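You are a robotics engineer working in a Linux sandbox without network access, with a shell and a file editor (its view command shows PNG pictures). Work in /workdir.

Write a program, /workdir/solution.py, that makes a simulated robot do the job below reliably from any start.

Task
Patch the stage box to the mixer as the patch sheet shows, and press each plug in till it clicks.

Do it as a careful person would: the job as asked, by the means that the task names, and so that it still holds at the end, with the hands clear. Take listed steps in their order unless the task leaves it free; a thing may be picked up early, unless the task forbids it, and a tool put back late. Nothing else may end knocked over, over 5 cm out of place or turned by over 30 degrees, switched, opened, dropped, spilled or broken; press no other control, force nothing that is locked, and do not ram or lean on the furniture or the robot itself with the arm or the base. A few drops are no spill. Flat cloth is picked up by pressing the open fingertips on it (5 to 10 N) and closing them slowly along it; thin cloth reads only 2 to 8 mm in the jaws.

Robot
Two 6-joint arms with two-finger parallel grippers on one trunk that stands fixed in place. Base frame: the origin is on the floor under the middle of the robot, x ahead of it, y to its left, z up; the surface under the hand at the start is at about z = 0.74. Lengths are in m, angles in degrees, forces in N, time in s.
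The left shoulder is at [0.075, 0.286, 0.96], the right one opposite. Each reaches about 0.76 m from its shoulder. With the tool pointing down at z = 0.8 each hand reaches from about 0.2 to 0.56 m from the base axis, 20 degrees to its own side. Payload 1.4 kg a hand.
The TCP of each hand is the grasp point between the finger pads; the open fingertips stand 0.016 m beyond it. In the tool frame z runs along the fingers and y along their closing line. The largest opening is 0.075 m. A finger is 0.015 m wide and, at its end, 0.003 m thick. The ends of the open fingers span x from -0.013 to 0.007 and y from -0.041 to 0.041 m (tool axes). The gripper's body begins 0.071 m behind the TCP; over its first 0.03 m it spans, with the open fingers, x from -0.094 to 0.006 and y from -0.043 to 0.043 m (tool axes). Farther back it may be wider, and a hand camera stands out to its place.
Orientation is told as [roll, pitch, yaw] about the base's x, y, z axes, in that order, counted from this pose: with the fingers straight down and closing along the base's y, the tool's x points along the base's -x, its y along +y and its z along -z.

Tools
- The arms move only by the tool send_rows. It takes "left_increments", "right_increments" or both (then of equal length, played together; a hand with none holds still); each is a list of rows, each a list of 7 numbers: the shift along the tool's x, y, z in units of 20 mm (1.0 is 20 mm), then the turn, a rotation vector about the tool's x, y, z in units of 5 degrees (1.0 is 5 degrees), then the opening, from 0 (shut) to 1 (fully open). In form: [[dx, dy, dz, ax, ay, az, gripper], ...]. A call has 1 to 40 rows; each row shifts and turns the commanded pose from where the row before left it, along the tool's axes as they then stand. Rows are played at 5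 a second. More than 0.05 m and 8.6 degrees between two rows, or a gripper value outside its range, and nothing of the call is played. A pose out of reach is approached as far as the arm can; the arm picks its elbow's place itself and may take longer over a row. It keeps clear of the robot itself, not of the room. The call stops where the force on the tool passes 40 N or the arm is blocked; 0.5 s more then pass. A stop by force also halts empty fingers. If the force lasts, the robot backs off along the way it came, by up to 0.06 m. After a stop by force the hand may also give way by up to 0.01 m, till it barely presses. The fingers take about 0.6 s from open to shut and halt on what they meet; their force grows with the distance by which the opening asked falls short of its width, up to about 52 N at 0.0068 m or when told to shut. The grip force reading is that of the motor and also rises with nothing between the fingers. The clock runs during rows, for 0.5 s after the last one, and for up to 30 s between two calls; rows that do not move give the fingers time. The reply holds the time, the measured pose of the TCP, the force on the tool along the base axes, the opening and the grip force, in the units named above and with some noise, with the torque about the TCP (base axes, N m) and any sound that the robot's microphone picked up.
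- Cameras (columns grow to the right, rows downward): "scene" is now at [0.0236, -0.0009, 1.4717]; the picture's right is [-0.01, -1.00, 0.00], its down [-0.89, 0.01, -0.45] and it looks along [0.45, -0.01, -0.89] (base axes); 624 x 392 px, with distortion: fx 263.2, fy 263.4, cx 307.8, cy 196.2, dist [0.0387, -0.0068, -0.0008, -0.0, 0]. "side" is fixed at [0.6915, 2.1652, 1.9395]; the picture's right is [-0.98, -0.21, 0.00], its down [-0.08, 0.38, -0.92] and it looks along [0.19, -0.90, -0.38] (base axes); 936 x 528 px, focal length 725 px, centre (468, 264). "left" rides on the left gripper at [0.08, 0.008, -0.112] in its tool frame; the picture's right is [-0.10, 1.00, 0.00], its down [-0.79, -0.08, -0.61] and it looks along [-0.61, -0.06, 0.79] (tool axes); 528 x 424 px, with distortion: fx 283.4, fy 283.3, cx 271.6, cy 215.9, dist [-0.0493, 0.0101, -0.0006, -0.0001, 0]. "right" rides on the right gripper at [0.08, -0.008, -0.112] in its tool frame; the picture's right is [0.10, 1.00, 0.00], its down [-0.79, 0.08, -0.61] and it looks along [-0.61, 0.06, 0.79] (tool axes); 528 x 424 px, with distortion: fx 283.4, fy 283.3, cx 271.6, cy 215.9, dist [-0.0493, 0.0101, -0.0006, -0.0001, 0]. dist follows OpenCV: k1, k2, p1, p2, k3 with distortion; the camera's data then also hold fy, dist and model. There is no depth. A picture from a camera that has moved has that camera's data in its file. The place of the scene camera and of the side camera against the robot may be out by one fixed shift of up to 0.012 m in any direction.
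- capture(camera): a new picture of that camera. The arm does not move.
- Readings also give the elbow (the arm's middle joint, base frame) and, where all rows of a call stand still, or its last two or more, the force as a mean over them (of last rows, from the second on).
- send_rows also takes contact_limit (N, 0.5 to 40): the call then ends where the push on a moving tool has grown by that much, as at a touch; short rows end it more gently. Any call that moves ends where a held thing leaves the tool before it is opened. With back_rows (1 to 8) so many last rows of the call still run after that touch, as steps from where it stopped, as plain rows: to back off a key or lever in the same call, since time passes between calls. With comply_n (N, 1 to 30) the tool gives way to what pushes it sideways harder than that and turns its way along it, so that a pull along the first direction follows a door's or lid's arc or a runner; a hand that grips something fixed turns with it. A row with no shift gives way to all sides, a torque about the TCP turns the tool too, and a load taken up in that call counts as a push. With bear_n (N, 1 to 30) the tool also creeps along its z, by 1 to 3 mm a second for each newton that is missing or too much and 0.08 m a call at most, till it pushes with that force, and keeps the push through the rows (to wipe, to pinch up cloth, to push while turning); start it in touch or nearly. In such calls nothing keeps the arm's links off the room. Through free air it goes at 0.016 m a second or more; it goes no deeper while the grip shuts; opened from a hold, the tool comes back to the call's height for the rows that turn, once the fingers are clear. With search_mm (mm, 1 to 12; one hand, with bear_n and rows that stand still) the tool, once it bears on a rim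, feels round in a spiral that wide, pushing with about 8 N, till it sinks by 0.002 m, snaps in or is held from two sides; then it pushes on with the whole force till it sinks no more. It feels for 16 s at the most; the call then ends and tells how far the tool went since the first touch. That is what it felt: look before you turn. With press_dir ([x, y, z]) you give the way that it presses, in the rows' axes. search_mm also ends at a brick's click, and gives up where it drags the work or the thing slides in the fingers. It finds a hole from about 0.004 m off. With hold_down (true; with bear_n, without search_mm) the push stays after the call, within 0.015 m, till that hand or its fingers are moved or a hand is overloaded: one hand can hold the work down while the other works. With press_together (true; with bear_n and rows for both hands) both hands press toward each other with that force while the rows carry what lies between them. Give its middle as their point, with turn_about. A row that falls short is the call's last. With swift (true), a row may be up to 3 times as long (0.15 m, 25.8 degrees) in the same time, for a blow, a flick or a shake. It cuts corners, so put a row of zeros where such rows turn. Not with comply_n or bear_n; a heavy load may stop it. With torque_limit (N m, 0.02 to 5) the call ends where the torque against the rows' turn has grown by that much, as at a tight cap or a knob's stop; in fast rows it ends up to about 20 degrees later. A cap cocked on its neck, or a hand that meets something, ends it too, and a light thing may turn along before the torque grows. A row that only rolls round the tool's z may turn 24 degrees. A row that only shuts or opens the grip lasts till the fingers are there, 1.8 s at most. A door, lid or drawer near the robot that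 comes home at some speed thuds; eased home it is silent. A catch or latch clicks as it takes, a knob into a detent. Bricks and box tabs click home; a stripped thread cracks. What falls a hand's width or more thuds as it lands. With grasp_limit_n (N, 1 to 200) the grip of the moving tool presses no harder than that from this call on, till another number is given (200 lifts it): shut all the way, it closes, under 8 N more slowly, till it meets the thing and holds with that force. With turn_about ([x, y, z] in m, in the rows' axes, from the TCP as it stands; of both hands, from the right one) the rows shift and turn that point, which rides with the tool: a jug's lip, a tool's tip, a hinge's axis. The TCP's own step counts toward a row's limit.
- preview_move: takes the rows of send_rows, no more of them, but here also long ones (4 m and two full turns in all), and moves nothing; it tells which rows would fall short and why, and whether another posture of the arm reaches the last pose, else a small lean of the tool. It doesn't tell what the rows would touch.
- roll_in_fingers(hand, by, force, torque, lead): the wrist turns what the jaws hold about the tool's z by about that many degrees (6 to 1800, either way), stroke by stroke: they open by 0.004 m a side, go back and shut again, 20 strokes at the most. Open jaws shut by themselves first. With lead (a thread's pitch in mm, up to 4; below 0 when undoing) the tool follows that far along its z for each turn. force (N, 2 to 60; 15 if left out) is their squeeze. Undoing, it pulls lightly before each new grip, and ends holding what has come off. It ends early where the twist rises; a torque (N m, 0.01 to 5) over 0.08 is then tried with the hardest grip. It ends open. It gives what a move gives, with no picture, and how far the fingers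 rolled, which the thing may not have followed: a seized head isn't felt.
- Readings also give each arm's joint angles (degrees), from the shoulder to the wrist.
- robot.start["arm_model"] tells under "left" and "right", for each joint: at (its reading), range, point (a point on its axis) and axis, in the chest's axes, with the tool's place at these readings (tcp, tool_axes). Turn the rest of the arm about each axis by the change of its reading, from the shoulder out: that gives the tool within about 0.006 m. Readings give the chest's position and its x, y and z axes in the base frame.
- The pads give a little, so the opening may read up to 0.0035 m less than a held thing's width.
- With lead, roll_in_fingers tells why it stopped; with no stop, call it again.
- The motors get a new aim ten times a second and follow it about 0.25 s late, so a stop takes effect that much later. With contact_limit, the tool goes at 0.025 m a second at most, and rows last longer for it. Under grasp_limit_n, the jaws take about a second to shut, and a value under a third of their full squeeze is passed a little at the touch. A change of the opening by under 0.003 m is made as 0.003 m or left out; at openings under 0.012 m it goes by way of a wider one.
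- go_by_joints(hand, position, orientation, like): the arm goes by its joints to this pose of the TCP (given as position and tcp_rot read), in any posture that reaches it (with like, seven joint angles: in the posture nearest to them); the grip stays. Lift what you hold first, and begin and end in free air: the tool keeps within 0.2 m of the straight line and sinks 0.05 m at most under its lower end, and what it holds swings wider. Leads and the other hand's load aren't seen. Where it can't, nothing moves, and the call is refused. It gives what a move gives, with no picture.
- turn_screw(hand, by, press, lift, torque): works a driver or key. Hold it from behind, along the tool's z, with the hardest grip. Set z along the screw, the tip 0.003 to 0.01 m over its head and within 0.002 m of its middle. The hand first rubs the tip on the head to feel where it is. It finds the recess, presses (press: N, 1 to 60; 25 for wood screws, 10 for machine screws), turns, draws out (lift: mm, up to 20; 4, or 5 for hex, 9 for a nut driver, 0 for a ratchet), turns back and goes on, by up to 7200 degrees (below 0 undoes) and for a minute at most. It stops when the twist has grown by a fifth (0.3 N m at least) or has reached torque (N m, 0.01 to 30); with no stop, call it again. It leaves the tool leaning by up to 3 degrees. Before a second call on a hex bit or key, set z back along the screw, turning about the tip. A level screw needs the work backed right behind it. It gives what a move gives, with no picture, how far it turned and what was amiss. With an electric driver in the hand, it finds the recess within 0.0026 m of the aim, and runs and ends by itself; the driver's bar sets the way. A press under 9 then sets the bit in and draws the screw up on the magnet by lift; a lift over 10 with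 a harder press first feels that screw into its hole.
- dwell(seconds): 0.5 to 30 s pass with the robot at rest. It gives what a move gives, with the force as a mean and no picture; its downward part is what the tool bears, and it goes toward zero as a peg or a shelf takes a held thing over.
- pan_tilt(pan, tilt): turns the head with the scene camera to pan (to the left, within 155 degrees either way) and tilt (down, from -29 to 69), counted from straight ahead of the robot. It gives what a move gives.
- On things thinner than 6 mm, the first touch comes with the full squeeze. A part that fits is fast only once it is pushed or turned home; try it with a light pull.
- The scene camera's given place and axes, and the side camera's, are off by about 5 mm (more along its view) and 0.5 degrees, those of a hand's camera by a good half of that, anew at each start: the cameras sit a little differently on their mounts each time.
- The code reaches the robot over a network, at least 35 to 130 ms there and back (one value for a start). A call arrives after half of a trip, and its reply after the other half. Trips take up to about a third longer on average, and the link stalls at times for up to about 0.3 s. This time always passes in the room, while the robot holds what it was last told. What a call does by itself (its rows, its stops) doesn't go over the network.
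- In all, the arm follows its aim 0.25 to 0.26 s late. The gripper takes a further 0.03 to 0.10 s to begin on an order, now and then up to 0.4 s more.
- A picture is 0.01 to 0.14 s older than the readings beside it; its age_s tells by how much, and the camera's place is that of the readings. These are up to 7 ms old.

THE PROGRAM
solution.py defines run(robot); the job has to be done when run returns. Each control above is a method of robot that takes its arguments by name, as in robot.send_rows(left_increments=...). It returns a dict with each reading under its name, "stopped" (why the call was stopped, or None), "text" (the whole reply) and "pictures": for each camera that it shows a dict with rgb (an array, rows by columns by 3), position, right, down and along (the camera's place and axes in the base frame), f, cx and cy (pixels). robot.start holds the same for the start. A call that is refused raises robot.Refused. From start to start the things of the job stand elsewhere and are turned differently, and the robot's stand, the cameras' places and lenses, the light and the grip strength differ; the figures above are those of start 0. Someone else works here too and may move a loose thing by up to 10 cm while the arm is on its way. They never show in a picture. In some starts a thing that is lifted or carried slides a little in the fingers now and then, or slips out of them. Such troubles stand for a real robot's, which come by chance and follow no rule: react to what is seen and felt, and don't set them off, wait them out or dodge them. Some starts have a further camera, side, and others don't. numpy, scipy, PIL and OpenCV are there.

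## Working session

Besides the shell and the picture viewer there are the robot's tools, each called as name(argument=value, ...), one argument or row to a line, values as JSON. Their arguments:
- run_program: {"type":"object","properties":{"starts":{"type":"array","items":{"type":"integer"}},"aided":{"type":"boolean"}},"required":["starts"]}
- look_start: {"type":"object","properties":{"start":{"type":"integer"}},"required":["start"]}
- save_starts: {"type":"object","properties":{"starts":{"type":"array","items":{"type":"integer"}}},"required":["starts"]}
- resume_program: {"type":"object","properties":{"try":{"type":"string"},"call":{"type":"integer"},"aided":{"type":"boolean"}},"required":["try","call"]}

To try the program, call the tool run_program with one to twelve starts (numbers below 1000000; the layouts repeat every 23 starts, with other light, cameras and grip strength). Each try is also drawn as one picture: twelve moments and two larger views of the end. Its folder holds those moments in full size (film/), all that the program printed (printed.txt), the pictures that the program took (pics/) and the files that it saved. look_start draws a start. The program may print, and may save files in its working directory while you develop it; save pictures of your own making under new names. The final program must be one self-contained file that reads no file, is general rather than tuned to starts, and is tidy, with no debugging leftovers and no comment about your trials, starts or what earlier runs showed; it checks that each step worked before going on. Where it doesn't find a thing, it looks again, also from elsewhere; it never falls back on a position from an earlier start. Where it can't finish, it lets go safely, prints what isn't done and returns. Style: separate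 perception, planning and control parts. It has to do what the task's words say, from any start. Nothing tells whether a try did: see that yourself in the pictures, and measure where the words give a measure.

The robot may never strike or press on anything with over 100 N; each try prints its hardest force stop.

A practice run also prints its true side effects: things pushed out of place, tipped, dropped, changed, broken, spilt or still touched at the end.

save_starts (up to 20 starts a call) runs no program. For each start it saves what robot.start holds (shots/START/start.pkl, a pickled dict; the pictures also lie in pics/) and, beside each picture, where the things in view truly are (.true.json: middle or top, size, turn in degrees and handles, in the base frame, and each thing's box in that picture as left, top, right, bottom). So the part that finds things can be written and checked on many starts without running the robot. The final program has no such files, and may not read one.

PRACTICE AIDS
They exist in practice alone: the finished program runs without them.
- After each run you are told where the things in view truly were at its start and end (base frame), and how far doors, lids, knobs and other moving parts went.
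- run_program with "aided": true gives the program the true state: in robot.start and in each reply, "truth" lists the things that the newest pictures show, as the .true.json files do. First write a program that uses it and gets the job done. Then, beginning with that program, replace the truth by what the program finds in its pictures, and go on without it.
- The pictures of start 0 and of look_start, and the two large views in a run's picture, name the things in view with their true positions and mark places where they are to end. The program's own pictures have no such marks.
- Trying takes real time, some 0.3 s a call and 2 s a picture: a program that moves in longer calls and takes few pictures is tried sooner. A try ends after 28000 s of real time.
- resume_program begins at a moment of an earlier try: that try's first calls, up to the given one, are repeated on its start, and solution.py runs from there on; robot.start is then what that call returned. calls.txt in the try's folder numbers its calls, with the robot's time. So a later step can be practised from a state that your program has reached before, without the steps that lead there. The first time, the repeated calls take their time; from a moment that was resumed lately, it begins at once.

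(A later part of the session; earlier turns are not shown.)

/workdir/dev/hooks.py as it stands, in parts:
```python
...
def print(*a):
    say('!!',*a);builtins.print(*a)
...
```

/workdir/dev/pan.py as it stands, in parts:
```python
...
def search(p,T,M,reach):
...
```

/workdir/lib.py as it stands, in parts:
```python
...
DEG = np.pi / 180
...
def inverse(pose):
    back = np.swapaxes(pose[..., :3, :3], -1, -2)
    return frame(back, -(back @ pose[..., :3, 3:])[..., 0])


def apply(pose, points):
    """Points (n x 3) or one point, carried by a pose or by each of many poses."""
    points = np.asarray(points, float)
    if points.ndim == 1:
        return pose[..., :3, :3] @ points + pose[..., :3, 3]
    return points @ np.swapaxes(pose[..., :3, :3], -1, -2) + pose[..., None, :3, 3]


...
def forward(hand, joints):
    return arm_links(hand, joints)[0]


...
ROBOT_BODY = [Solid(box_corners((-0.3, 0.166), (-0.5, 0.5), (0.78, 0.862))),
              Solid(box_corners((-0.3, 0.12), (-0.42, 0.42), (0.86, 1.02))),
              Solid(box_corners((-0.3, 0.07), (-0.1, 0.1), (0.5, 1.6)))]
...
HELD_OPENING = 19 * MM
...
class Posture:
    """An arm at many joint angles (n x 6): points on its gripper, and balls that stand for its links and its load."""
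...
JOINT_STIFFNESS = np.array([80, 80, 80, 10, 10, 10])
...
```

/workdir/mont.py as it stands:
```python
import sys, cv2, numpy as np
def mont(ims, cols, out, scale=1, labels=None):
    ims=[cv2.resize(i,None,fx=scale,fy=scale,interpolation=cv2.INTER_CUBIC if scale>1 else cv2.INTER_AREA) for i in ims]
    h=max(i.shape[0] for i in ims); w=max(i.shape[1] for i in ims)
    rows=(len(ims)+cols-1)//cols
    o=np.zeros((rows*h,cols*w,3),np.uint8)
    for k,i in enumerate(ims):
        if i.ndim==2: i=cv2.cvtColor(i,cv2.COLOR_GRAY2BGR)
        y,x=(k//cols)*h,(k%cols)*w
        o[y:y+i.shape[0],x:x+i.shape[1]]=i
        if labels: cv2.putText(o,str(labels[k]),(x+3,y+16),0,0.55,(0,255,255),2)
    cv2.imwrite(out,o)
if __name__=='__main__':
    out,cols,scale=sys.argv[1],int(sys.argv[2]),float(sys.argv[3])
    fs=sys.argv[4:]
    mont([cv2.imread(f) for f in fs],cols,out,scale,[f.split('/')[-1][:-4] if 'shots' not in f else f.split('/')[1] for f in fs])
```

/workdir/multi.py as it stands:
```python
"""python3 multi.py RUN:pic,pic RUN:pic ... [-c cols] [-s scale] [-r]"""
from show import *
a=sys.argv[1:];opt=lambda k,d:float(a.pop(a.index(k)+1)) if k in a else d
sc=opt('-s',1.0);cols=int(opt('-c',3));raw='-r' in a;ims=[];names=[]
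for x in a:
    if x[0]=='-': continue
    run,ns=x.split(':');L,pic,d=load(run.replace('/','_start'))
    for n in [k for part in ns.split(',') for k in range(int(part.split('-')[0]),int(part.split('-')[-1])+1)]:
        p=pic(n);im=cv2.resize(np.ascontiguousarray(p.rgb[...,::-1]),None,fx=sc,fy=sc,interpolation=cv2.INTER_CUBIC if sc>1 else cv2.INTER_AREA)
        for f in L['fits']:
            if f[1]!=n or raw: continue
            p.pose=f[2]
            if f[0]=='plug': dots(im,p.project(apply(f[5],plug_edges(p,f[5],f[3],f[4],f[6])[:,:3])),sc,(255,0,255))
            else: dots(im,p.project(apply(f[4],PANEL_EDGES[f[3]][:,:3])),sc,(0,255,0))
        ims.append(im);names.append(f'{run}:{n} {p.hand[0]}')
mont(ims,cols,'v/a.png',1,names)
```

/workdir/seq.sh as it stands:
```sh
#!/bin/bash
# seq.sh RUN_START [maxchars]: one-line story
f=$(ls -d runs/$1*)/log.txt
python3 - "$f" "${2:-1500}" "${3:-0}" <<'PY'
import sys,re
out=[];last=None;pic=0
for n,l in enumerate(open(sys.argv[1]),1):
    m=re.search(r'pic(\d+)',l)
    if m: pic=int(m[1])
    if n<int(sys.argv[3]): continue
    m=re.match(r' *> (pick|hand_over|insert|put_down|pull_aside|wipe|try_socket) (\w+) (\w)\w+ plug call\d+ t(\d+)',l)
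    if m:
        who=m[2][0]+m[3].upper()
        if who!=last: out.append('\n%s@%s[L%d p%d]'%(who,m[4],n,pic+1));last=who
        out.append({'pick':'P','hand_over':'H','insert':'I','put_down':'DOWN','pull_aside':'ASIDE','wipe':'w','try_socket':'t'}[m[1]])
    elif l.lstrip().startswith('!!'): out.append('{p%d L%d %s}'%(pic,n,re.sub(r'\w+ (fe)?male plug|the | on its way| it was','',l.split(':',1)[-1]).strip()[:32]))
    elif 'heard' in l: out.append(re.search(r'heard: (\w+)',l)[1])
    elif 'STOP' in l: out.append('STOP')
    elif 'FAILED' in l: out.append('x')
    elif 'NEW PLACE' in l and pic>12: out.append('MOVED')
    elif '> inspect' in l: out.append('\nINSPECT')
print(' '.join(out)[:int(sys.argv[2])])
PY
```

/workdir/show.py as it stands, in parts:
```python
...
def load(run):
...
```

View /workdir/v/a.png

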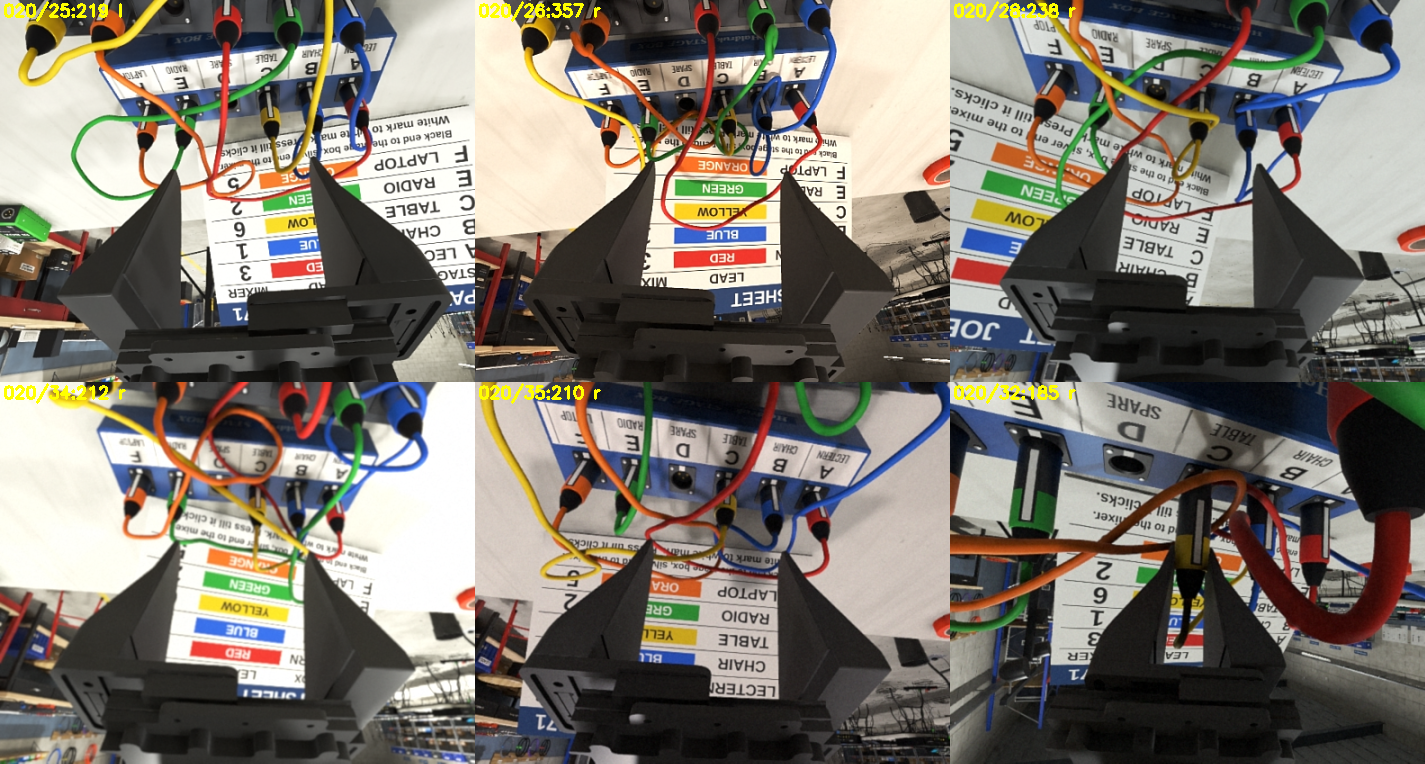

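```bash
cd /workdir && cat > t44.py <<'EOF'
from show import *
import re
np.set_printoptions(precision=0,suppress=True,linewidth=200)
rows=[]
for s in range(24,36):
    L,pic,d=load(f'020_start{s}');lines=open(d+'/log.txt').read().split('\n');n=0
    for i,l in enumerate(lines):
        m=re.search(r'pic(\d+)',l)
        if m: n=int(m[1])
        if '> drive_home' in l:
            j=i+1;pr=[];snap=None
            while 'press' in lines[j] or lines[j].strip().startswith('#'):
                if 'press' in lines[j]: pr.append((int(re.search(r'(\d+)N',lines[j])[1]),np.array(re.search(r'\[(.*)\]',lines[j])[1].split(),float)))
                if 'snap' in lines[j]: snap=len(pr)
                j+=1
            if len(pr)<2: continue
            top=pr[-2][0];end=pr[-1][1];hand=L['pics'][n]['hand'];q=L['pics'][n]['read']
            f=[x for x in L['fits'] if x[0]=='plug' and x[1]==n][-1];tool=L['pics'][n]['grippers'][0][1]
            pt=apply(inverse(tool)@f[5],-0.012*Z)
            P=apply(forward(hand,q+1e-5*np.eye(7,6,-1)),pt);rate=(P[1:]-P[0])@(-Z)/1e-5/JOINT_STIFFNESS
            def gap(F):
                po=Posture(hand,q+F*rate,HELD_OPENING);return min(b.gap(po.points).min() for b in ROBOT_BODY)*1000
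            lim=(88*DEG-q[3])/rate[3]
            bad=np.linalg.norm(end[:2])>6 or end[2]>16
            rows.append((bad,lim-top,'%d p%d %s %s top%d snap%s q%s Flim%.0f gap%.0f/%.0f end%s'%(s,n,l.split()[2][0]+l.split()[3][0],hand[0],top,snap is not None,q/DEG,lim,gap(8),gap(top),end[:3])))
print(len(rows))
for r in rows:
    if r[0]: print('BAD',r[2])
for r in sorted([r for r in rows if not r[0]],key=lambda r:r[1])[:8]: print('ok ',r[2])
import collections
print(collections.Counter(re.search(r'top(\d+) snap(\w)',r[2]).groups() for r in rows))
EOF
python3 t44.py
```

```text
121
BAD 31 p120 om r top38 snapFalse q[ 17.  -4. 154. -11.  82.  -8.] Flim142 gap-2/-37 end[ 84.  39. 135.]
BAD 31 p127 om r top38 snapFalse q[ 17.  -4. 163. -29.  81.  -5.] Flim132 gap-13/-38 end[ 81.  37. 194.]
BAD 31 p134 om r top38 snapFalse q[ 17.  -4. 162. -27.  81.  -6.] Flim133 gap-10/-36 end[ 84.  37. 189.]
BAD 31 p155 om r top38 snapFalse q[ 33.   3. 144.   6. 124.  42.] Flim201 gap-4/-20 end[69. 27. 92.]
BAD 31 p162 om r top38 snapFalse q[ 40.   4. 151.  -9. 136.  43.] Flim197 gap-9/-41 end[ 66.  31. 129.]
BAD 31 p211 rm l top38 snapFalse q[ 60.  41.  81.  36. 115.  44.] Flim142 gap14/-33 end[ 31. -34.  97.]
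ok  26 p58 gf l top14 snapTrue q[41. 59. 59. 12. 98.  7.] Flim81 gap217/192 end[1. 1. 1.]
ok  33 p27 bf l top14 snapTrue q[42. 48. 76.  3. 96.  6.] Flim86 gap186/160 end[-0.  0.  0.]
ok  30 p144 rf l top18 snapTrue q[33. 54. 71.  5. 80. -5.] Flim91 gap248/201 end[ 1. -1.  1.]
ok  33 p168 rf l top18 snapTrue q[38. 42. 88. -3. 93.  4.] Flim92 gap184/139 end[0. 0. 0.]
ok  24 p126 rf l top10 snapTrue q[32. 56. 65.  8. 89.  1.] Flim85 gap254/244 end[-0. -0.  1.]
ok  26 p28 bf r top18 snapTrue q[ 35.  49.  77.   7. 103.  13.] Flim94 gap205/161 end[1. 1. 2.]
ok  28 p175 rf l top18 snapTrue q[ 39.  52.  72.  10. 108.  18.] Flim95 gap196/155 end[1. 1. 1.]
ok  26 p354 rf l top22 snapFalse q[ 23.  42.  84.  14.  79. -15.] Flim99 gap238/183 end[-1.  0.  3.]
Counter({('18', 'T'): 48, ('14', 'T'): 27, ('22', 'T'): 19, ('18', 'F'): 12, ('38', 'F'): 6, ('14', 'F'): 4, ('10', 'T'): 3, ('22', 'F'): 2})
```

```bash
cd /workdir && cat > ins.sh <<'EOF'
#!/bin/bash
sed -n "$2,$3p" runs/$1/log.txt | grep -vE "study_grasp" | sed -E 's/ +/ /g; s/ plug//; s/cpu[0-9]+//; s/ (left|right) fit [a-z]+ [a-z]+//; s/share /s/; s/sight_socket //; s/\[ /[/g' | cut -c1-${4:-130}
EOF
chmod +x ins.sh; grep -m1 -n "insert green male" runs/020_start33/log.txt; grep "study_grasp" <(sed -n '262,275p' runs/020_start33/log.txt) | tail -1; ./ins.sh 020_start33 270 322 190
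```

```text
268:> insert green male plug call303 t468 cpu65
  study_grasp left R38 b48 f4 w18.4
 pic73 s0.95 n59 sc3.2 fr0.59 st1 [-0.3 -0.3 -0.2 -0.5 1. -0.2] 
 pic73 mixer s0.92 n135/147 [-1.3 1. 0.9 0.2 0.4 0.3]
 tip [1.9 -0.1 18.7] tilt [-1. 0.8 -0.7] F [2.7 -2.2 -0.8]
 settle [-1.2 -0. -0.5 0.2 -0.1 -0.1]
 pic74 s0.94 n58 sc3.2 fr0.60 st1 [0.1 0. -0. 0.1 -0.1 0.1] 
 pic74 mixer s0.86 n144/166 [-1.8 0.8 0. 0.2 0.4 0.2]
 tip [1.2 0.1 10.1] tilt [-0.1 -0.2 0. ] F [0.7 1.9 0.2]
 settle [-0.3 -0.7 -0.5 0.1 0. 0.2]
 pic75 s0.91 n56 sc3.2 fr0.48 st1 [0. -0.1 -0.1 -0. 0.5 -0.3] 
 pic75 mixer s0.82 n144/175 [-0.8 1.4 0.8 0.2 0.3 0.3]
 tip [-0.9 -1.3 2.3] tilt [0.1 0.5 -0.5] F [1.3 -1.4 -1. ]
 settle [1. 0. 0.8 0. -0. 0.1]
 pic76 s0.92 n58 sc3.2 fr0.47 st1 [0. 0.1 0.1 0. -0.3 0.3] 
 pic76 mixer s0.85 n145/172 [-1.9 0.3 1.4 0.1 0.2 0.2]
 tip [0.5 0.3 1.3] tilt [0.1 -0.2 0.3] F [1.6 -2.4 0. ]
 press 3N [-0.9 1. 10.2 0.2 0.3 -0.1]
 pic77 s0.90 n56 sc3.2 fr0.42 st1 [0.9 0.1 -0. 0.1 -1.4 0.4] 
 pic77 mixer s0.81 n147/180 [-1.5 1.5 -0.6 0.1 0.4 0.3]
 tip [0.1 -0.1 -1.8] tilt [0.2 -1.2 0.3] F [0.9 -1.7 2.5]
 press 8N [-2.8 0.5 6.5 -0.1 1. -0.2]
 pic78 s0.92 n57 sc3.2 fr0.40 st1 [-0. -0. 0. 0. -0.2 -0.2] 
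 pic78 mixer s0.42 n82/194 [0.9 1. -1.6 0.2 -1.5 0.2]
 pic78 mixer s0.81 n148/182 [-0. 0. 1. 0.1 0.9 0. ]
 tip [0.1 -0. -3.1] tilt [0.1 -1.3 0.2] F [1.2 -0.1 5.4]
 > drive_home green male call331 t500 
 press 10N [-3.3 0.6 0.8 0. 0.8 -0.2]
 press 14N [-5.6 0.9 -1.7 0.3 1.3 -0.5]
 press 18N [-6.5 0.4 -4.3 0.4 1.7 -0.7]
 press 0N [0.4 1.7 4.9 0.3 -0.6 -0.1]
 pic79 s0.91 n57 sc3.2 fr0.34 st1 [0. 0. 0. 0. -0.1 0.3] 
 pic79 mixer s0.79 n149/190 [-0.5 2.2 0.4 0.1 0.4 0.3]
 pic79 mixer s0.20 n39/198 [1. 1.8 -1.8 1.8 3.9 1.5]
 tip [0.3 0.1 -7.7] tilt [0.5 -2.4 0.4] F [-0.6 0. 3.2]
 pic80 s0.90 n56 sc3.2 fr0.35 st1 [0.1 0. -0. -0. 0. 0.1] 
 pic80 mixer s0.81 n153/190 [-0.5 2.2 0.4 0.1 0.5 0.3]
 tip [0.5 0. -7.7] tilt [0.4 -2.4 0.4] F [-0.6 0. 3.2]
 press 0N [-0.1 1.2 6. 0.1 -0.1 -0.2]
 follow FAILED left miss [14.2 1.6 11.1 -0.2 0.7 -0.5] goal [421.2 -79.1 864.8] q [57.2 41.4 81.3 21.8 128.4 47.8] now [57. 42.8 82.8 19.6 127.9 48.6]
 > try_socket green male call340 t510 
 pic81 s0.91 n56 sc3.2 fr0.36 st1 [1.1 -0.1 0. -0.1 -2.2 0.6] 
 pic81 mixer s0.81 n156/192 [-1.4 1.1 0.6 0.2 0.4 0.1]
 tip [0.2 0. -7.3] tilt [-0.4 -3.3 1.6] F [-3.7 6.6 -2.4]
 follow FAILED left miss [-16.8 -0.3 -13.9 -0.1 -2.2 0.1] goal [422.7 -78.3 862.5] q [55.8 42.6 78.1 25.7 124.3 46.9] now [56.2 40.8 77.1 26.9 126.2 46.1]
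!! green male: the left hand did not get to its place
```

```bash
cd /workdir && for s in 25 26 32 34 35; do echo == $s; ./seq.sh 020_start$s 1500 | grep -E "\{|x|t t|DOWN" | cut -c1-330; done; for s in 24 25 26 28 31 32 34 35; do ./seq.sh 020_start$s 9000 | grep -oE "^[a-z][FM]" | tr '\n' ' '; echo; done
```

```text
== 25
bM@197[L101 p32] P {p36 L118 is no longer before left hand} P {p38 L129 is no longer where} P {p41 L142 is no longer before left hand} P {p53 L165 is nowhere to be seen} P H I t t snap 
gM@576[L322 p91] P H I t x t x {p107 L399 left hand did not get to its pla} I t snap 
yF@1094[L697 p175] P H H I t t snap 
yM@1242[L826 p201] P H {p207 L847 right hand missed} H I t snap 
INSPECT {p220 L914 !! All leads are patched as shee} {p220 L915 !! SEATED 264MB 10 pics 220 call}
== 26
oM@546[L345 p90] P H I t {p106 L401 mixer is not where} I t {p113 L436 mixer is not where} I t {p120 L466 mixer is not where} DOWN P H H H I t snap 
yF@1034[L623 p161] P H I t x x x x x {p176 L687 stage box is not where} I t snap 
rF@1182[L740 p186] P H I t {p196 L781 left hand did not get to its pla} H x {p196 L786 left arm was held up} H x {p196 L791 left arm was held up} DOWN 
rF@1405[L860 p213] P H I t {p230 L927 stage box is not where} I t t w t w t t t {p269 L1143 does not go in} I t t w x x x t w t t t {p310 L1377 does not go in} DOWN P H I t t w x x x t w t t t 
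INSPECT {p357 L1638 !! All leads are patched as shee} {p357 L1639 !! SEATED 266MB 10 pics 357 call}
== 32
bF@308[L168 p51] P H I t t w t {p77 L293 stage box is not where} I t snap 
bM@450[L335 p84] P {p85 L343 is no longer where} P H H I t snap 
rM@690[L481 p119] P H x {p123 L501 right arm was held up} H x {p123 L506 right arm was held up} H x {p123 L511 right arm was held up} DOWN x {p123 L515 right arm was held up} H I t x t snap 
yF@1028[L741 p171] P H I t x x x x x {p184 L801 stage box is not where} I t x x x x x {p194 L863 stage box is not where} I t x x x x x {p201 L913 stage box is not where} DOWN x {p201 L917 right arm was held up} I t {p206 L945 stage box is not where} H {p208 L952 left hand does not see} H H I t t w x x t {p240 L1110 stage box is 
yF@1612[L1203 p267] P {p271 L1220 is not in left hand} P ASIDE P DOWN P H H I t x {p301 L1327 stage box is not where} I t x {p309 L1373 stage box is not where} I t x x x {p317 L1420 stage box is not where} DOWN P {p319 L1431 is no longer where} P DOWN P H H I t x {p346 L1526 stage box is not where} I t x x {p354 L1573 stage box 
INSPECT {p364 L1636 is not in stage box socket C} {p364 L1637 !! SEATED 261MB 9 pics 364 calls}
== 34
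bF@106[L38 p17] P H I t t snap 
gM@442[L267 p73] P {p76 L286 is not in right hand} P H H {p87 L321 right hand missed} x H STOP x {p87 L328 right arm was held up} x P thud H I t snap 
oF@819[L683 p131] P H {p137 L731 right hand missed} DOWN P H I t snap 
yF@1089[L988 p168] P H I t {p181 L1104 stage box is not where} H H I t snap 
INSPECT {p212 L1362 !! All leads are patched as shee} {p212 L1363 !! SEATED 266MB 10 pics 212 call}
== 35
gM@416[L240 p68] P H {p74 L263 left hand missed} H {p77 L273 left hand missed} H {p80 L283 left hand missed} DOWN x {p80 L287 right arm was held up} H {p82 L295 left hand does not see} H H H I t snap 
oM@784[L425 p115] P H I t t snap 
INSPECT {p210 L821 !! All leads are patched as shee} {p210 L822 !! SEATED 266MB 10 pics 210 call}
bF bM gF gM oF oM rF rM yF yM yF 
bF bM gF gM oF oM rF rM yF yM 
bF bM gF gM oF oM yM yF rF rM rF 
bF bM gF gM oF oM rF rM yF yM bM 
gF gM bF bM oF oM rF rM yF yM 
gF gM bF bM rF rM oF oM yF yM yF 
bF bM gF gM rF rM oF oM yF yM 
bF bM gF gM oF oM rF rM yF yM 
```

```bash
cd /workdir && python3 multi.py 020/25:207,35,36 020/34:87,137 020/35:74 020/33:137 020/29:152 020/32:123 020/26:103,195 020/29:168  -s 0.75 -c 4; for a in "25 847" "34 321" "34 731" "35 263" "33 596" "29 659"; do set -- $a; sed -n "$(($2-9)),$(($2-1))p" runs/020_start$1/log.txt | grep -E "next_hand|study|settle|#" | sed -E 's/ +/ /g' | tr '\n' '|' | cut -c1-300; echo; done
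```

```text
 study_grasp left N9 b90 f-176 w18.2| next_hand_over R34 b32 f0 at [389. 61. 969.] gap 4| study_grasp left N9 b91 f-176 w18.2| settle [ 0.9 -1.5 -0.4 0.1 -0.1 0.4]| settle [-0.1 -0.7 0.1 0.1 -0.1 -0. ]|

 study_grasp left N5 b-119 f39 w18.3| next_hand_over R34 b32 f0 at [ 493. 44. 1033.] gap 8| study_grasp left N5 b-119 f39 w18.3| settle [ 0. -0.7 0.8 0.1 0.1 0. ]| settle [-0.3 -0.4 0.1 0.1 0.1 -0. ]|

 #587 right {} t856 F [-0.4 -2.8 1.3] w 0.0445 ['stops so far: 1, the hardest at 42 N']| #588 right {} t857 F [ 1. -1.8 0. ] w 0.0445 ['stops so far: 1, the hardest at 42 N']| settle [-0.6 -1.6 -1. 0.3 -0.1 -0.3]| #590 right {} t858 F [ 1.7 -0.7 0.7] w 0.0445 ['stops so far: 1, the hardest at 42 N']

 study_grasp right N8 b90 f-69 w18.4| next_hand_over R36 b45 f110 at [ 412. -245. 978.] gap 4| study_grasp right N8 b90 f-68 w18.4| settle [-1.3 3.5 -0.7 -0.4 0.1 0.4]| settle [-0.8 -0.6 0.1 0.2 -0.2 -0.1]|

 study_grasp left N6 b114 f-170 w18.4| next_hand_over R34 b32 f0 at [ 464. -142. 989.] gap 9| study_grasp left N6 b114 f-171 w18.4| settle [-0.3 -1.2 0.4 0.1 -0.3 0. ]| settle [ 1. 0.5 -0.6 0.2 0.1 0.2]|

 study_grasp left N11 b90 f-1 w18.4| next_hand_over R34 b32 f180 at [307. 157. 936.] gap 3| study_grasp left N11 b90 f-1 w18.4| settle [-1.2 -0.6 -1.5 0.3 -0.1 -0.2]| settle [-0.9 0.4 0.9 -0.3 -0.2 -0.1]|
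```

View /workdir/v/a.png

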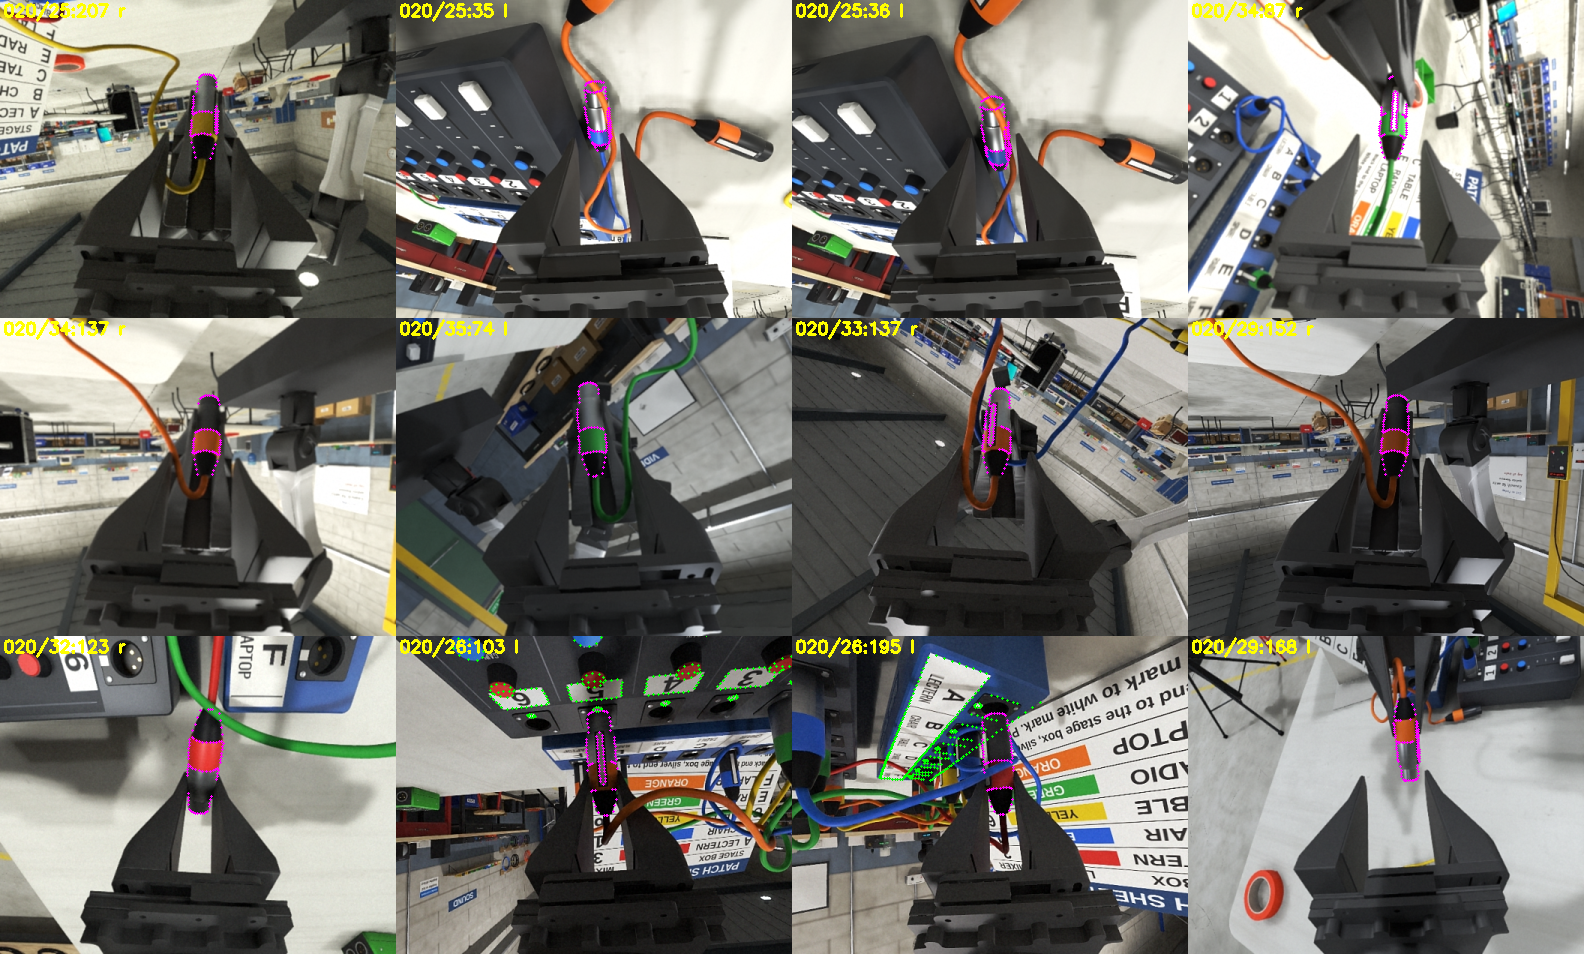

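```bash
cd /workdir && wc -l src/* && cat src/00_head.py src/12_gripper.py src/60_space.py
```

```text
    32 src/00_head.py
   137 src/10_geometry.py
    65 src/12_gripper.py
   238 src/20_picture.py
   115 src/30_panels.py
   259 src/35_plugs.py
    74 src/40_sheet.py
    84 src/50_calibration.py
   201 src/60_space.py
   273 src/65_grasps.py
   141 src/70_control.py
   630 src/80_job.py
  2249 total
"""Patches the stage box to the mixer as the patch sheet shows.

The arms calibrate themselves on the two panels and the sheet is read. Each plug is then picked off the table,
passed from hand to hand until one hand holds its rear end the right way round, lined up over its socket by that
hand's camera and pressed home. Lengths are in metres and angles in radians, unless a name says otherwise.
"""
from collections import namedtuple
from contextlib import suppress
from copy import copy
from functools import lru_cache

import cv2
import numpy as np
from scipy.spatial import ConvexHull
from scipy.spatial.transform import Rotation

HANDS = ("left", "right")
OTHER = {"left": "right", "right": "left"}
SIDE = {"left": 1, "right": -1}
MM = 0.001
DEG = np.pi / 180
X, Y, Z = np.eye(3)


class Trouble(Exception):
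    """A step did not work out."""


class PanelMoved(Trouble):
    """A panel was not seen in its place."""


class Solid:
    """A convex solid: its bounding planes, and points on its edges."""

    def __init__(self, corners, spacing=0.02):
        corners = np.asarray(corners, float)
        hull = ConvexHull(corners)
        self.planes = np.unique(hull.equations.round(5), axis=0)
        touching = np.abs(corners @ self.planes[:, :3].T + self.planes[:, 3]) < 1e-4
        lines = [(a, b) for i, a in enumerate(corners) for j, b in enumerate(corners[:i])
                 if (touching[i] & touching[j]).sum() >= 2]
        self.points = np.vstack([corners] + [np.linspace(a, b, 2 + int(np.linalg.norm(b - a) / spacing))[1:-1]
                                             for a, b in lines])

    def gap(self, points):
        """A lower bound on the distance of points from the solid, negative inside."""
        return (points @ self.planes[:, :3].T + self.planes[:, 3]).max(-1)


def box_corners(x, y, z):
    return np.array([(a, b, c) for a in x for b in y for c in z], float)


FULL_OPENING = 75 * MM
FINGERTIP = 16 * MM
CAMERA_MOUNT = {"left": step_pose([0.08018, 0.00765, -0.11135, -0.49633, -0.54757, 1.60148]),
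                "right": step_pose([0.08079, -0.00806, -0.11138, -0.53319, -0.48375, 1.41534])}
FINGER_SECTIONS = [((-4, 7), (0, 2.5), (16,)), ((-29, 7), (0.5, 7.5), (-12,)), ((-61, 7), (2, 22), (-47,)),
                   ((-86, 7), (3, 24), (-66,))]


@lru_cache(maxsize=None)
def gripper_solids(hand, millimetres):
    """Fingers, body and camera of a gripper in its tool frame, for an opening in whole millimetres."""
    sections = [box_corners(*section) + millimetres / 2 * Y for section in FINGER_SECTIONS]
    parts = [np.vstack(part) * (1, side, 1) for side in (-1, 1) for part in (sections[:2], sections[1:])]
    parts += [box_corners((-94, 7), (-50, 50), (-86, -64)), box_corners((-80, -8), (-36, 36), (-160, -86))]
    solids = [Solid(part * MM, 0.012 if k in (0, 2) else 0.02) for k, part in enumerate(parts)]
    camera = apply(CAMERA_MOUNT[hand], box_corners((-14, 14), (-14, 14), (-26, 2)) * MM)
    stalk = box_corners((-10, 80), (-5, 5), (-128, -116)) * MM + 8 * MM * SIDE[hand] * Y
    return solids + [Solid(stalk), Solid(camera)]


def gripper_gap(hand, opening, points):
    """How far points, given in the tool frame, are from the gripper."""
    return np.min([solid.gap(points) for solid in gripper_solids(hand, round(opening / MM))], 0)


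@lru_cache(maxsize=None)
def gripper_planes(hand, millimetres):
    """The planes of a gripper's solids in one array; those with fewer planes repeat some."""
    solids = gripper_solids(hand, millimetres)
    return np.array([np.resize(solid.planes, (max(len(solid.planes) for solid in solids), 4)) for solid in solids])


def gripper_hides(hand, opening, eye, points, margin):
    """Whether the gripper, grown by a margin, lies between the eye and each point; all in the tool frame."""
    planes = gripper_planes(hand, round(opening / MM))
    start = planes[..., :3] @ eye + planes[..., 3] - margin
    apart = start.max(1) > 14 * MM
    rate = planes[apart, :, :3] @ (points - eye).T
    crossing = -start[apart, :, None] / np.where(np.abs(rate) < 1e-9, 1e-9, rate)
    enter = np.maximum(np.where(rate < 0, crossing, 0).max(1), 0)
    return (enter < np.minimum(np.where(rate >= 0, crossing, 1).min(1), 1)).any(0)


# ======================================================================================================================
# Planning: free space and routes
# ======================================================================================================================

ROBOT_BODY = [Solid(box_corners((-0.3, 0.166), (-0.5, 0.5), (0.78, 0.862))),
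              Solid(box_corners((-0.3, 0.12), (-0.42, 0.42), (0.86, 1.02))),
              Solid(box_corners((-0.3, 0.07), (-0.1, 0.1), (0.5, 1.6)))]
PANEL_SOLIDS = {name: Solid(box_corners(PANEL_X[name], (-PANEL_HALF_WIDTH, PANEL_HALF_WIDTH), (-PANEL_HEIGHT, 0)))
                for name in PANELS}
KNOBS = box_corners((-52 * MM, -77 * MM, -107 * MM, -122 * MM, -137 * MM), SOCKET_Y, (-1 * MM,))
PLUG_SPINE = np.linspace(-5 * MM, TAIL - 5 * MM, 6)[:, None] * Z
CORD_LENGTH = 0.42
HELD_OPENING = 19 * MM

# The point to which a held plug's cord leads, and how far from there the plug's tail may be taken.
Leash = namedtuple("Leash", "point length")


def ramp(value, good, bad):
    """0 at a good value and better, 1 at a bad one, and growing as a square."""
    return np.maximum((value - good) / (bad - good), 0) ** 2


@lru_cache(maxsize=None)
def gripper_points(hand, millimetres):
    return np.vstack([solid.points for solid in gripper_solids(hand, millimetres)])


class Posture:
    """An arm at many joint angles (n x 6): points on its gripper, and balls that stand for its links and its load."""

    def __init__(self, hand, joints, opening, grasp=None):
        self.hand, self.joints, self.opening = hand, np.atleast_2d(joints), opening
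        self.tool, links = arm_links(hand, self.joints)
        self.points = apply(self.tool, gripper_points(hand, round(opening / MM)))
        _, elbow, root, end, wrist = np.moveaxis(links, 1, 0)
        self.balls = np.stack([elbow, wrist] + [root + share * (end - root) for share in np.linspace(0, 1, 7)], 1)
        self.radii = np.array([0.045, 0.042] + [0.04] * 7)
        if grasp is not None:
            self.balls = np.concatenate([self.balls, apply(self.tool @ inverse(grasp), PLUG_SPINE)], 1)
            self.radii = np.r_[self.radii, [PLUG_RADIUS] * len(PLUG_SPINE)]

    def gap_to_points(self, points, radii=0.0):
        return (gripper_gap(self.hand, self.opening, apply(inverse(self.tool), points)) - radii).min(-1)

    def gap_to_arm(self, other):
        apart = np.linalg.norm(self.balls[:, :, None] - other.balls[:, None], axis=-1) - self.radii[:, None] - other.radii
        gaps = [apart.min((1, 2))]
        near = np.linalg.norm(self.tool[:, :3, 3] - other.tool[:, :3, 3], axis=-1).min() < 0.42
        for a, b in ((self, other), (other, self)):
            gaps += [a.gap_to_points(b.balls, b.radii)] + ([a.gap_to_points(b.points)] if near else [])
        return np.min(np.broadcast_arrays(*gaps), 0)


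class Room:
    """What stands in the arms' way: the table, the panels, the sheet, the plugs that are in and the robot's trunk."""

    def __init__(self, calibration):
        self.calibration = calibration
        self.sheet = Solid(box_corners((0.56, 0.9), (-0.4, 0.3), (0.7, 1.08)))
        self.seated = []

    def keep_off_sheet(self, pose=None):
        """Takes the sheet for a tent at a pose, or for one that fills the space behind the stage box."""
        if pose is None:
            wedge = [(x + 0.3 * z, y, z) for x in (0.075, 0.3) for y in (-0.3, 0.3) for z in (-0.05, 0.28)]
            self.sheet = Solid(apply(self.calibration.panel("stage box"), wedge))
        else:
            face = apply(pose, box_corners(SHEET_X, SHEET_Y, [5 * MM]))
            self.sheet = Solid(np.vstack([face, face + 0.3 * X]))

    def gap(self, posture):
        """The arm's distance from everything but the table. The robot keeps off its own body by its joints as read."""
        as_read = forward(posture.hand, self.calibration.read_joints(posture.hand, posture.joints))
        solids = [(posture.tool @ inverse(as_read), solid) for solid in ROBOT_BODY] + [(np.eye(4), self.sheet)]
        solids += [(self.calibration.panel(name), PANEL_SOLIDS[name]) for name in self.calibration.place_of]
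        gaps = []
        for pose, solid in solids:
            gaps.append(solid.gap(apply(inverse(pose), posture.points)).min(1))
            gaps.append((solid.gap(apply(inverse(pose), posture.balls)) - posture.radii).min(1))
        bumps = [apply(plug.socket(self.calibration), PLUG_SPINE) for plug in self.seated]
        bumps += [apply(self.calibration.panel("mixer"), KNOBS)] if "mixer" in self.calibration.place_of else []
        if bumps:
            bumps = np.vstack(bumps)
            gaps.append(posture.gap_to_points(bumps, PLUG_RADIUS))
            gaps.append((np.linalg.norm(posture.balls[:, :, None] - bumps, axis=-1).min(2) - posture.radii).min(1) - PLUG_RADIUS)
        return np.min(gaps, 0)

    def gap_to_cords(self, points):
        """Roughly how far points are from the cords that rise from seated plugs and arch between them."""
        cords = [np.full(3, np.inf)]
        for plug in self.seated:
            start, end = (apply(end.socket(self.calibration), TAIL * Z) for end in (plug, plug.partner))
            shares = (0, 0.15, 0.3, 0.45) if plug.partner in self.seated else (0,)
            cords += [start] + [start + 0.04 * Z + share * (end - start) for share in shares]
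        return np.linalg.norm(points[..., None, :] - cords, axis=-1).min(-1)

    def gap_to_panels(self, points):
        return np.min([PANEL_SOLIDS[name].gap(apply(inverse(self.calibration.panel(name)), points)) for name in PANELS], 0)

    def ground(self, point):
        """The height of what lies under a point."""
        table = self.calibration.table()
        return table + PANEL_HEIGHT * (self.gap_to_panels(np.r_[point[:2], table + 0.02]) < 0)

    def height(self, posture, tips=True):
        """The arm's height over the table, with or without its fingertips."""
        counted = tips | (gripper_points(posture.hand, round(posture.opening / MM))[:, 2] < -20 * MM)
        lowest = np.minimum(posture.points[:, counted, 2].min(1), (posture.balls[..., 2] - posture.radii).min(1))
        return lowest - self.calibration.table()

    def depth_in_cords(self, posture):
        """How deep the gripper is in the space in which cords lie and arch."""
        depth = 0.05 - self.height(posture)
        for plug in self.seated:
            offset = posture.points - plug.socket(self.calibration)[:3, 3]
            depth = np.maximum(depth, np.minimum(0.16 - offset[..., 2], 0.12 - np.hypot(offset[..., 0], offset[..., 1])).max(1))
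        return np.maximum(depth, 0)


def joint_line(a, b, step):
    count = max(1, int(np.ceil(np.abs((b - a) * (1.5, 1.5, 1.5, 1, 1, 1)).max() / step)))
    return a + np.arange(1, count + 1)[:, None] / count * (b - a)


def plan_route(room, hand, start, goal, opening, other, grasp=None, leash=None):
    """Joint angles to pass through on the way to the goal, clear of the room and of the other arm's posture."""
    def measures(joints):
        posture = Posture(hand, joints, opening, grasp)
        gap = np.minimum(np.minimum(room.gap(posture), room.height(posture)), posture.gap_to_arm(other))
        overreach = np.zeros(len(gap))
        if leash is not None:
            tails = apply(posture.tool @ inverse(grasp), TAIL * Z)
            overreach = np.maximum(np.linalg.norm(tails - leash.point, axis=-1) - leash.length + 0.01, 0)
        return gap, room.depth_in_cords(posture), overreach

    def raised(pose, height):
        return shift(z=max(height - pose[2, 3], 0.02)) @ pose

    end_gaps, _, end_overreach = measures(np.array([start, goal]))
    first, last = forward(hand, start), forward(hand, goal)
    middle, table = forward(hand, (start + goal) / 2), room.calibration.table()
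    drawn_back = first @ shift(z=-0.06), last @ shift(z=-0.06)
    options = [[], drawn_back[:1], drawn_back[1:]]
    for height in table + np.array([0.15, 0.22, 0.29]):
        options += [[raised(first, height)], [raised(last, height)], [raised(middle, height)],
                    [raised(first, height), raised(last, height)]]
    random, plain = np.random.default_rng(0), len(options)
    for poses in [[middle], [first, last], drawn_back[:1], drawn_back, [first], [first, middle, last]] * 20:
        options.append([frame(position=random.normal((0, 0.03 * SIDE[hand], 0.05), 0.05)) @ pose
                        @ frame(turn(random.normal(0, 0.2, 3))) for pose in poses])
    best, least = None, np.inf
    for number, vias in enumerate(options):
        if number >= plain and least < np.inf and not best[1]:
            break
        joints, margins = solve_joints(hand, np.array(vias).reshape(-1, 4, 4))
        corners = [start, *joints, goal]
        length = np.linalg.norm(np.diff(corners, axis=0), axis=1).sum()
        if (margins < 3 * DEG).any() or length > least:
            continue
        path = np.vstack([joint_line(a, b, 5 * DEG) for a, b in zip(corners, corners[1:])])
        gap, depth, overreach = measures(path)
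        tools = forward(hand, path)
        allowed = np.min([max(end_gap, -5 * MM) + 0.15 * separation(end, tools)[0] - 2 * MM
                          for end, end_gap in zip((first, last), end_gaps)] + [np.full(len(path), 0.025)], 0)
        stretch = max(overreach.max() - end_overreach.max(), 0)
        crowding = np.maximum(allowed - gap, 0).max()
        cost = length + 3 * depth.sum() + 60 * stretch + 200 * crowding
        if (gap > np.minimum(allowed, 6 * MM)).all() and cost < least:
            best, least = (corners[1:], crowding > 5 * MM or stretch > 0.02), cost
    if best is None:
        raise Trouble(f"no free way for the {hand} arm")
    return best[0]


GAZE = unit(np.array([-0.33, 0, 0.94]))


def camera_views(hand, target, distance, rotations):
    """Tool poses, one for each rotation, that show a point above the fingers in the hand's picture."""
    return frame(rotations, target - rotations @ CAMERA_MOUNT[hand][:3, 3] - distance * (rotations @ GAZE))


def plan_view(room, hand, target, distance, rotation, other, roll_weight=0.3):
    """Joint angles for a look at a point, as near as may be to the wished distance and tool rotation, and their cost."""
    random = np.random.default_rng(0)
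    turns = np.vstack([np.zeros(3), random.normal(0, 1, (600, 3)) * random.uniform(0.05, 0.5, (600, 1))])
    farther = np.r_[0, random.uniform(0, 1, 600) ** 3 * 0.12]
    rotations = rotation @ turn(turns)
    joints, margins = solve_joints(hand, camera_views(hand, target, (distance + farther)[:, None], rotations))
    costs = (np.linalg.norm(rotations @ GAZE - rotation @ GAZE, axis=1) + roll_weight * np.linalg.norm(turns, axis=1)
             + 5 * farther + ramp(margins, 15 * DEG, 4 * DEG))
    order = [k for k in np.argsort(costs)[:120] if margins[k] > 6 * DEG]
    if not order:
        return None, np.inf
    posture = Posture(hand, joints[order], FULL_OPENING)
    gap = np.minimum(np.minimum(room.gap(posture), room.height(posture)), posture.gap_to_arm(other))
    costs = np.where(gap > 0.02, costs[order] + 10 * room.depth_in_cords(posture), np.inf)
    return joints[order[costs.argmin()]], costs.min()
```

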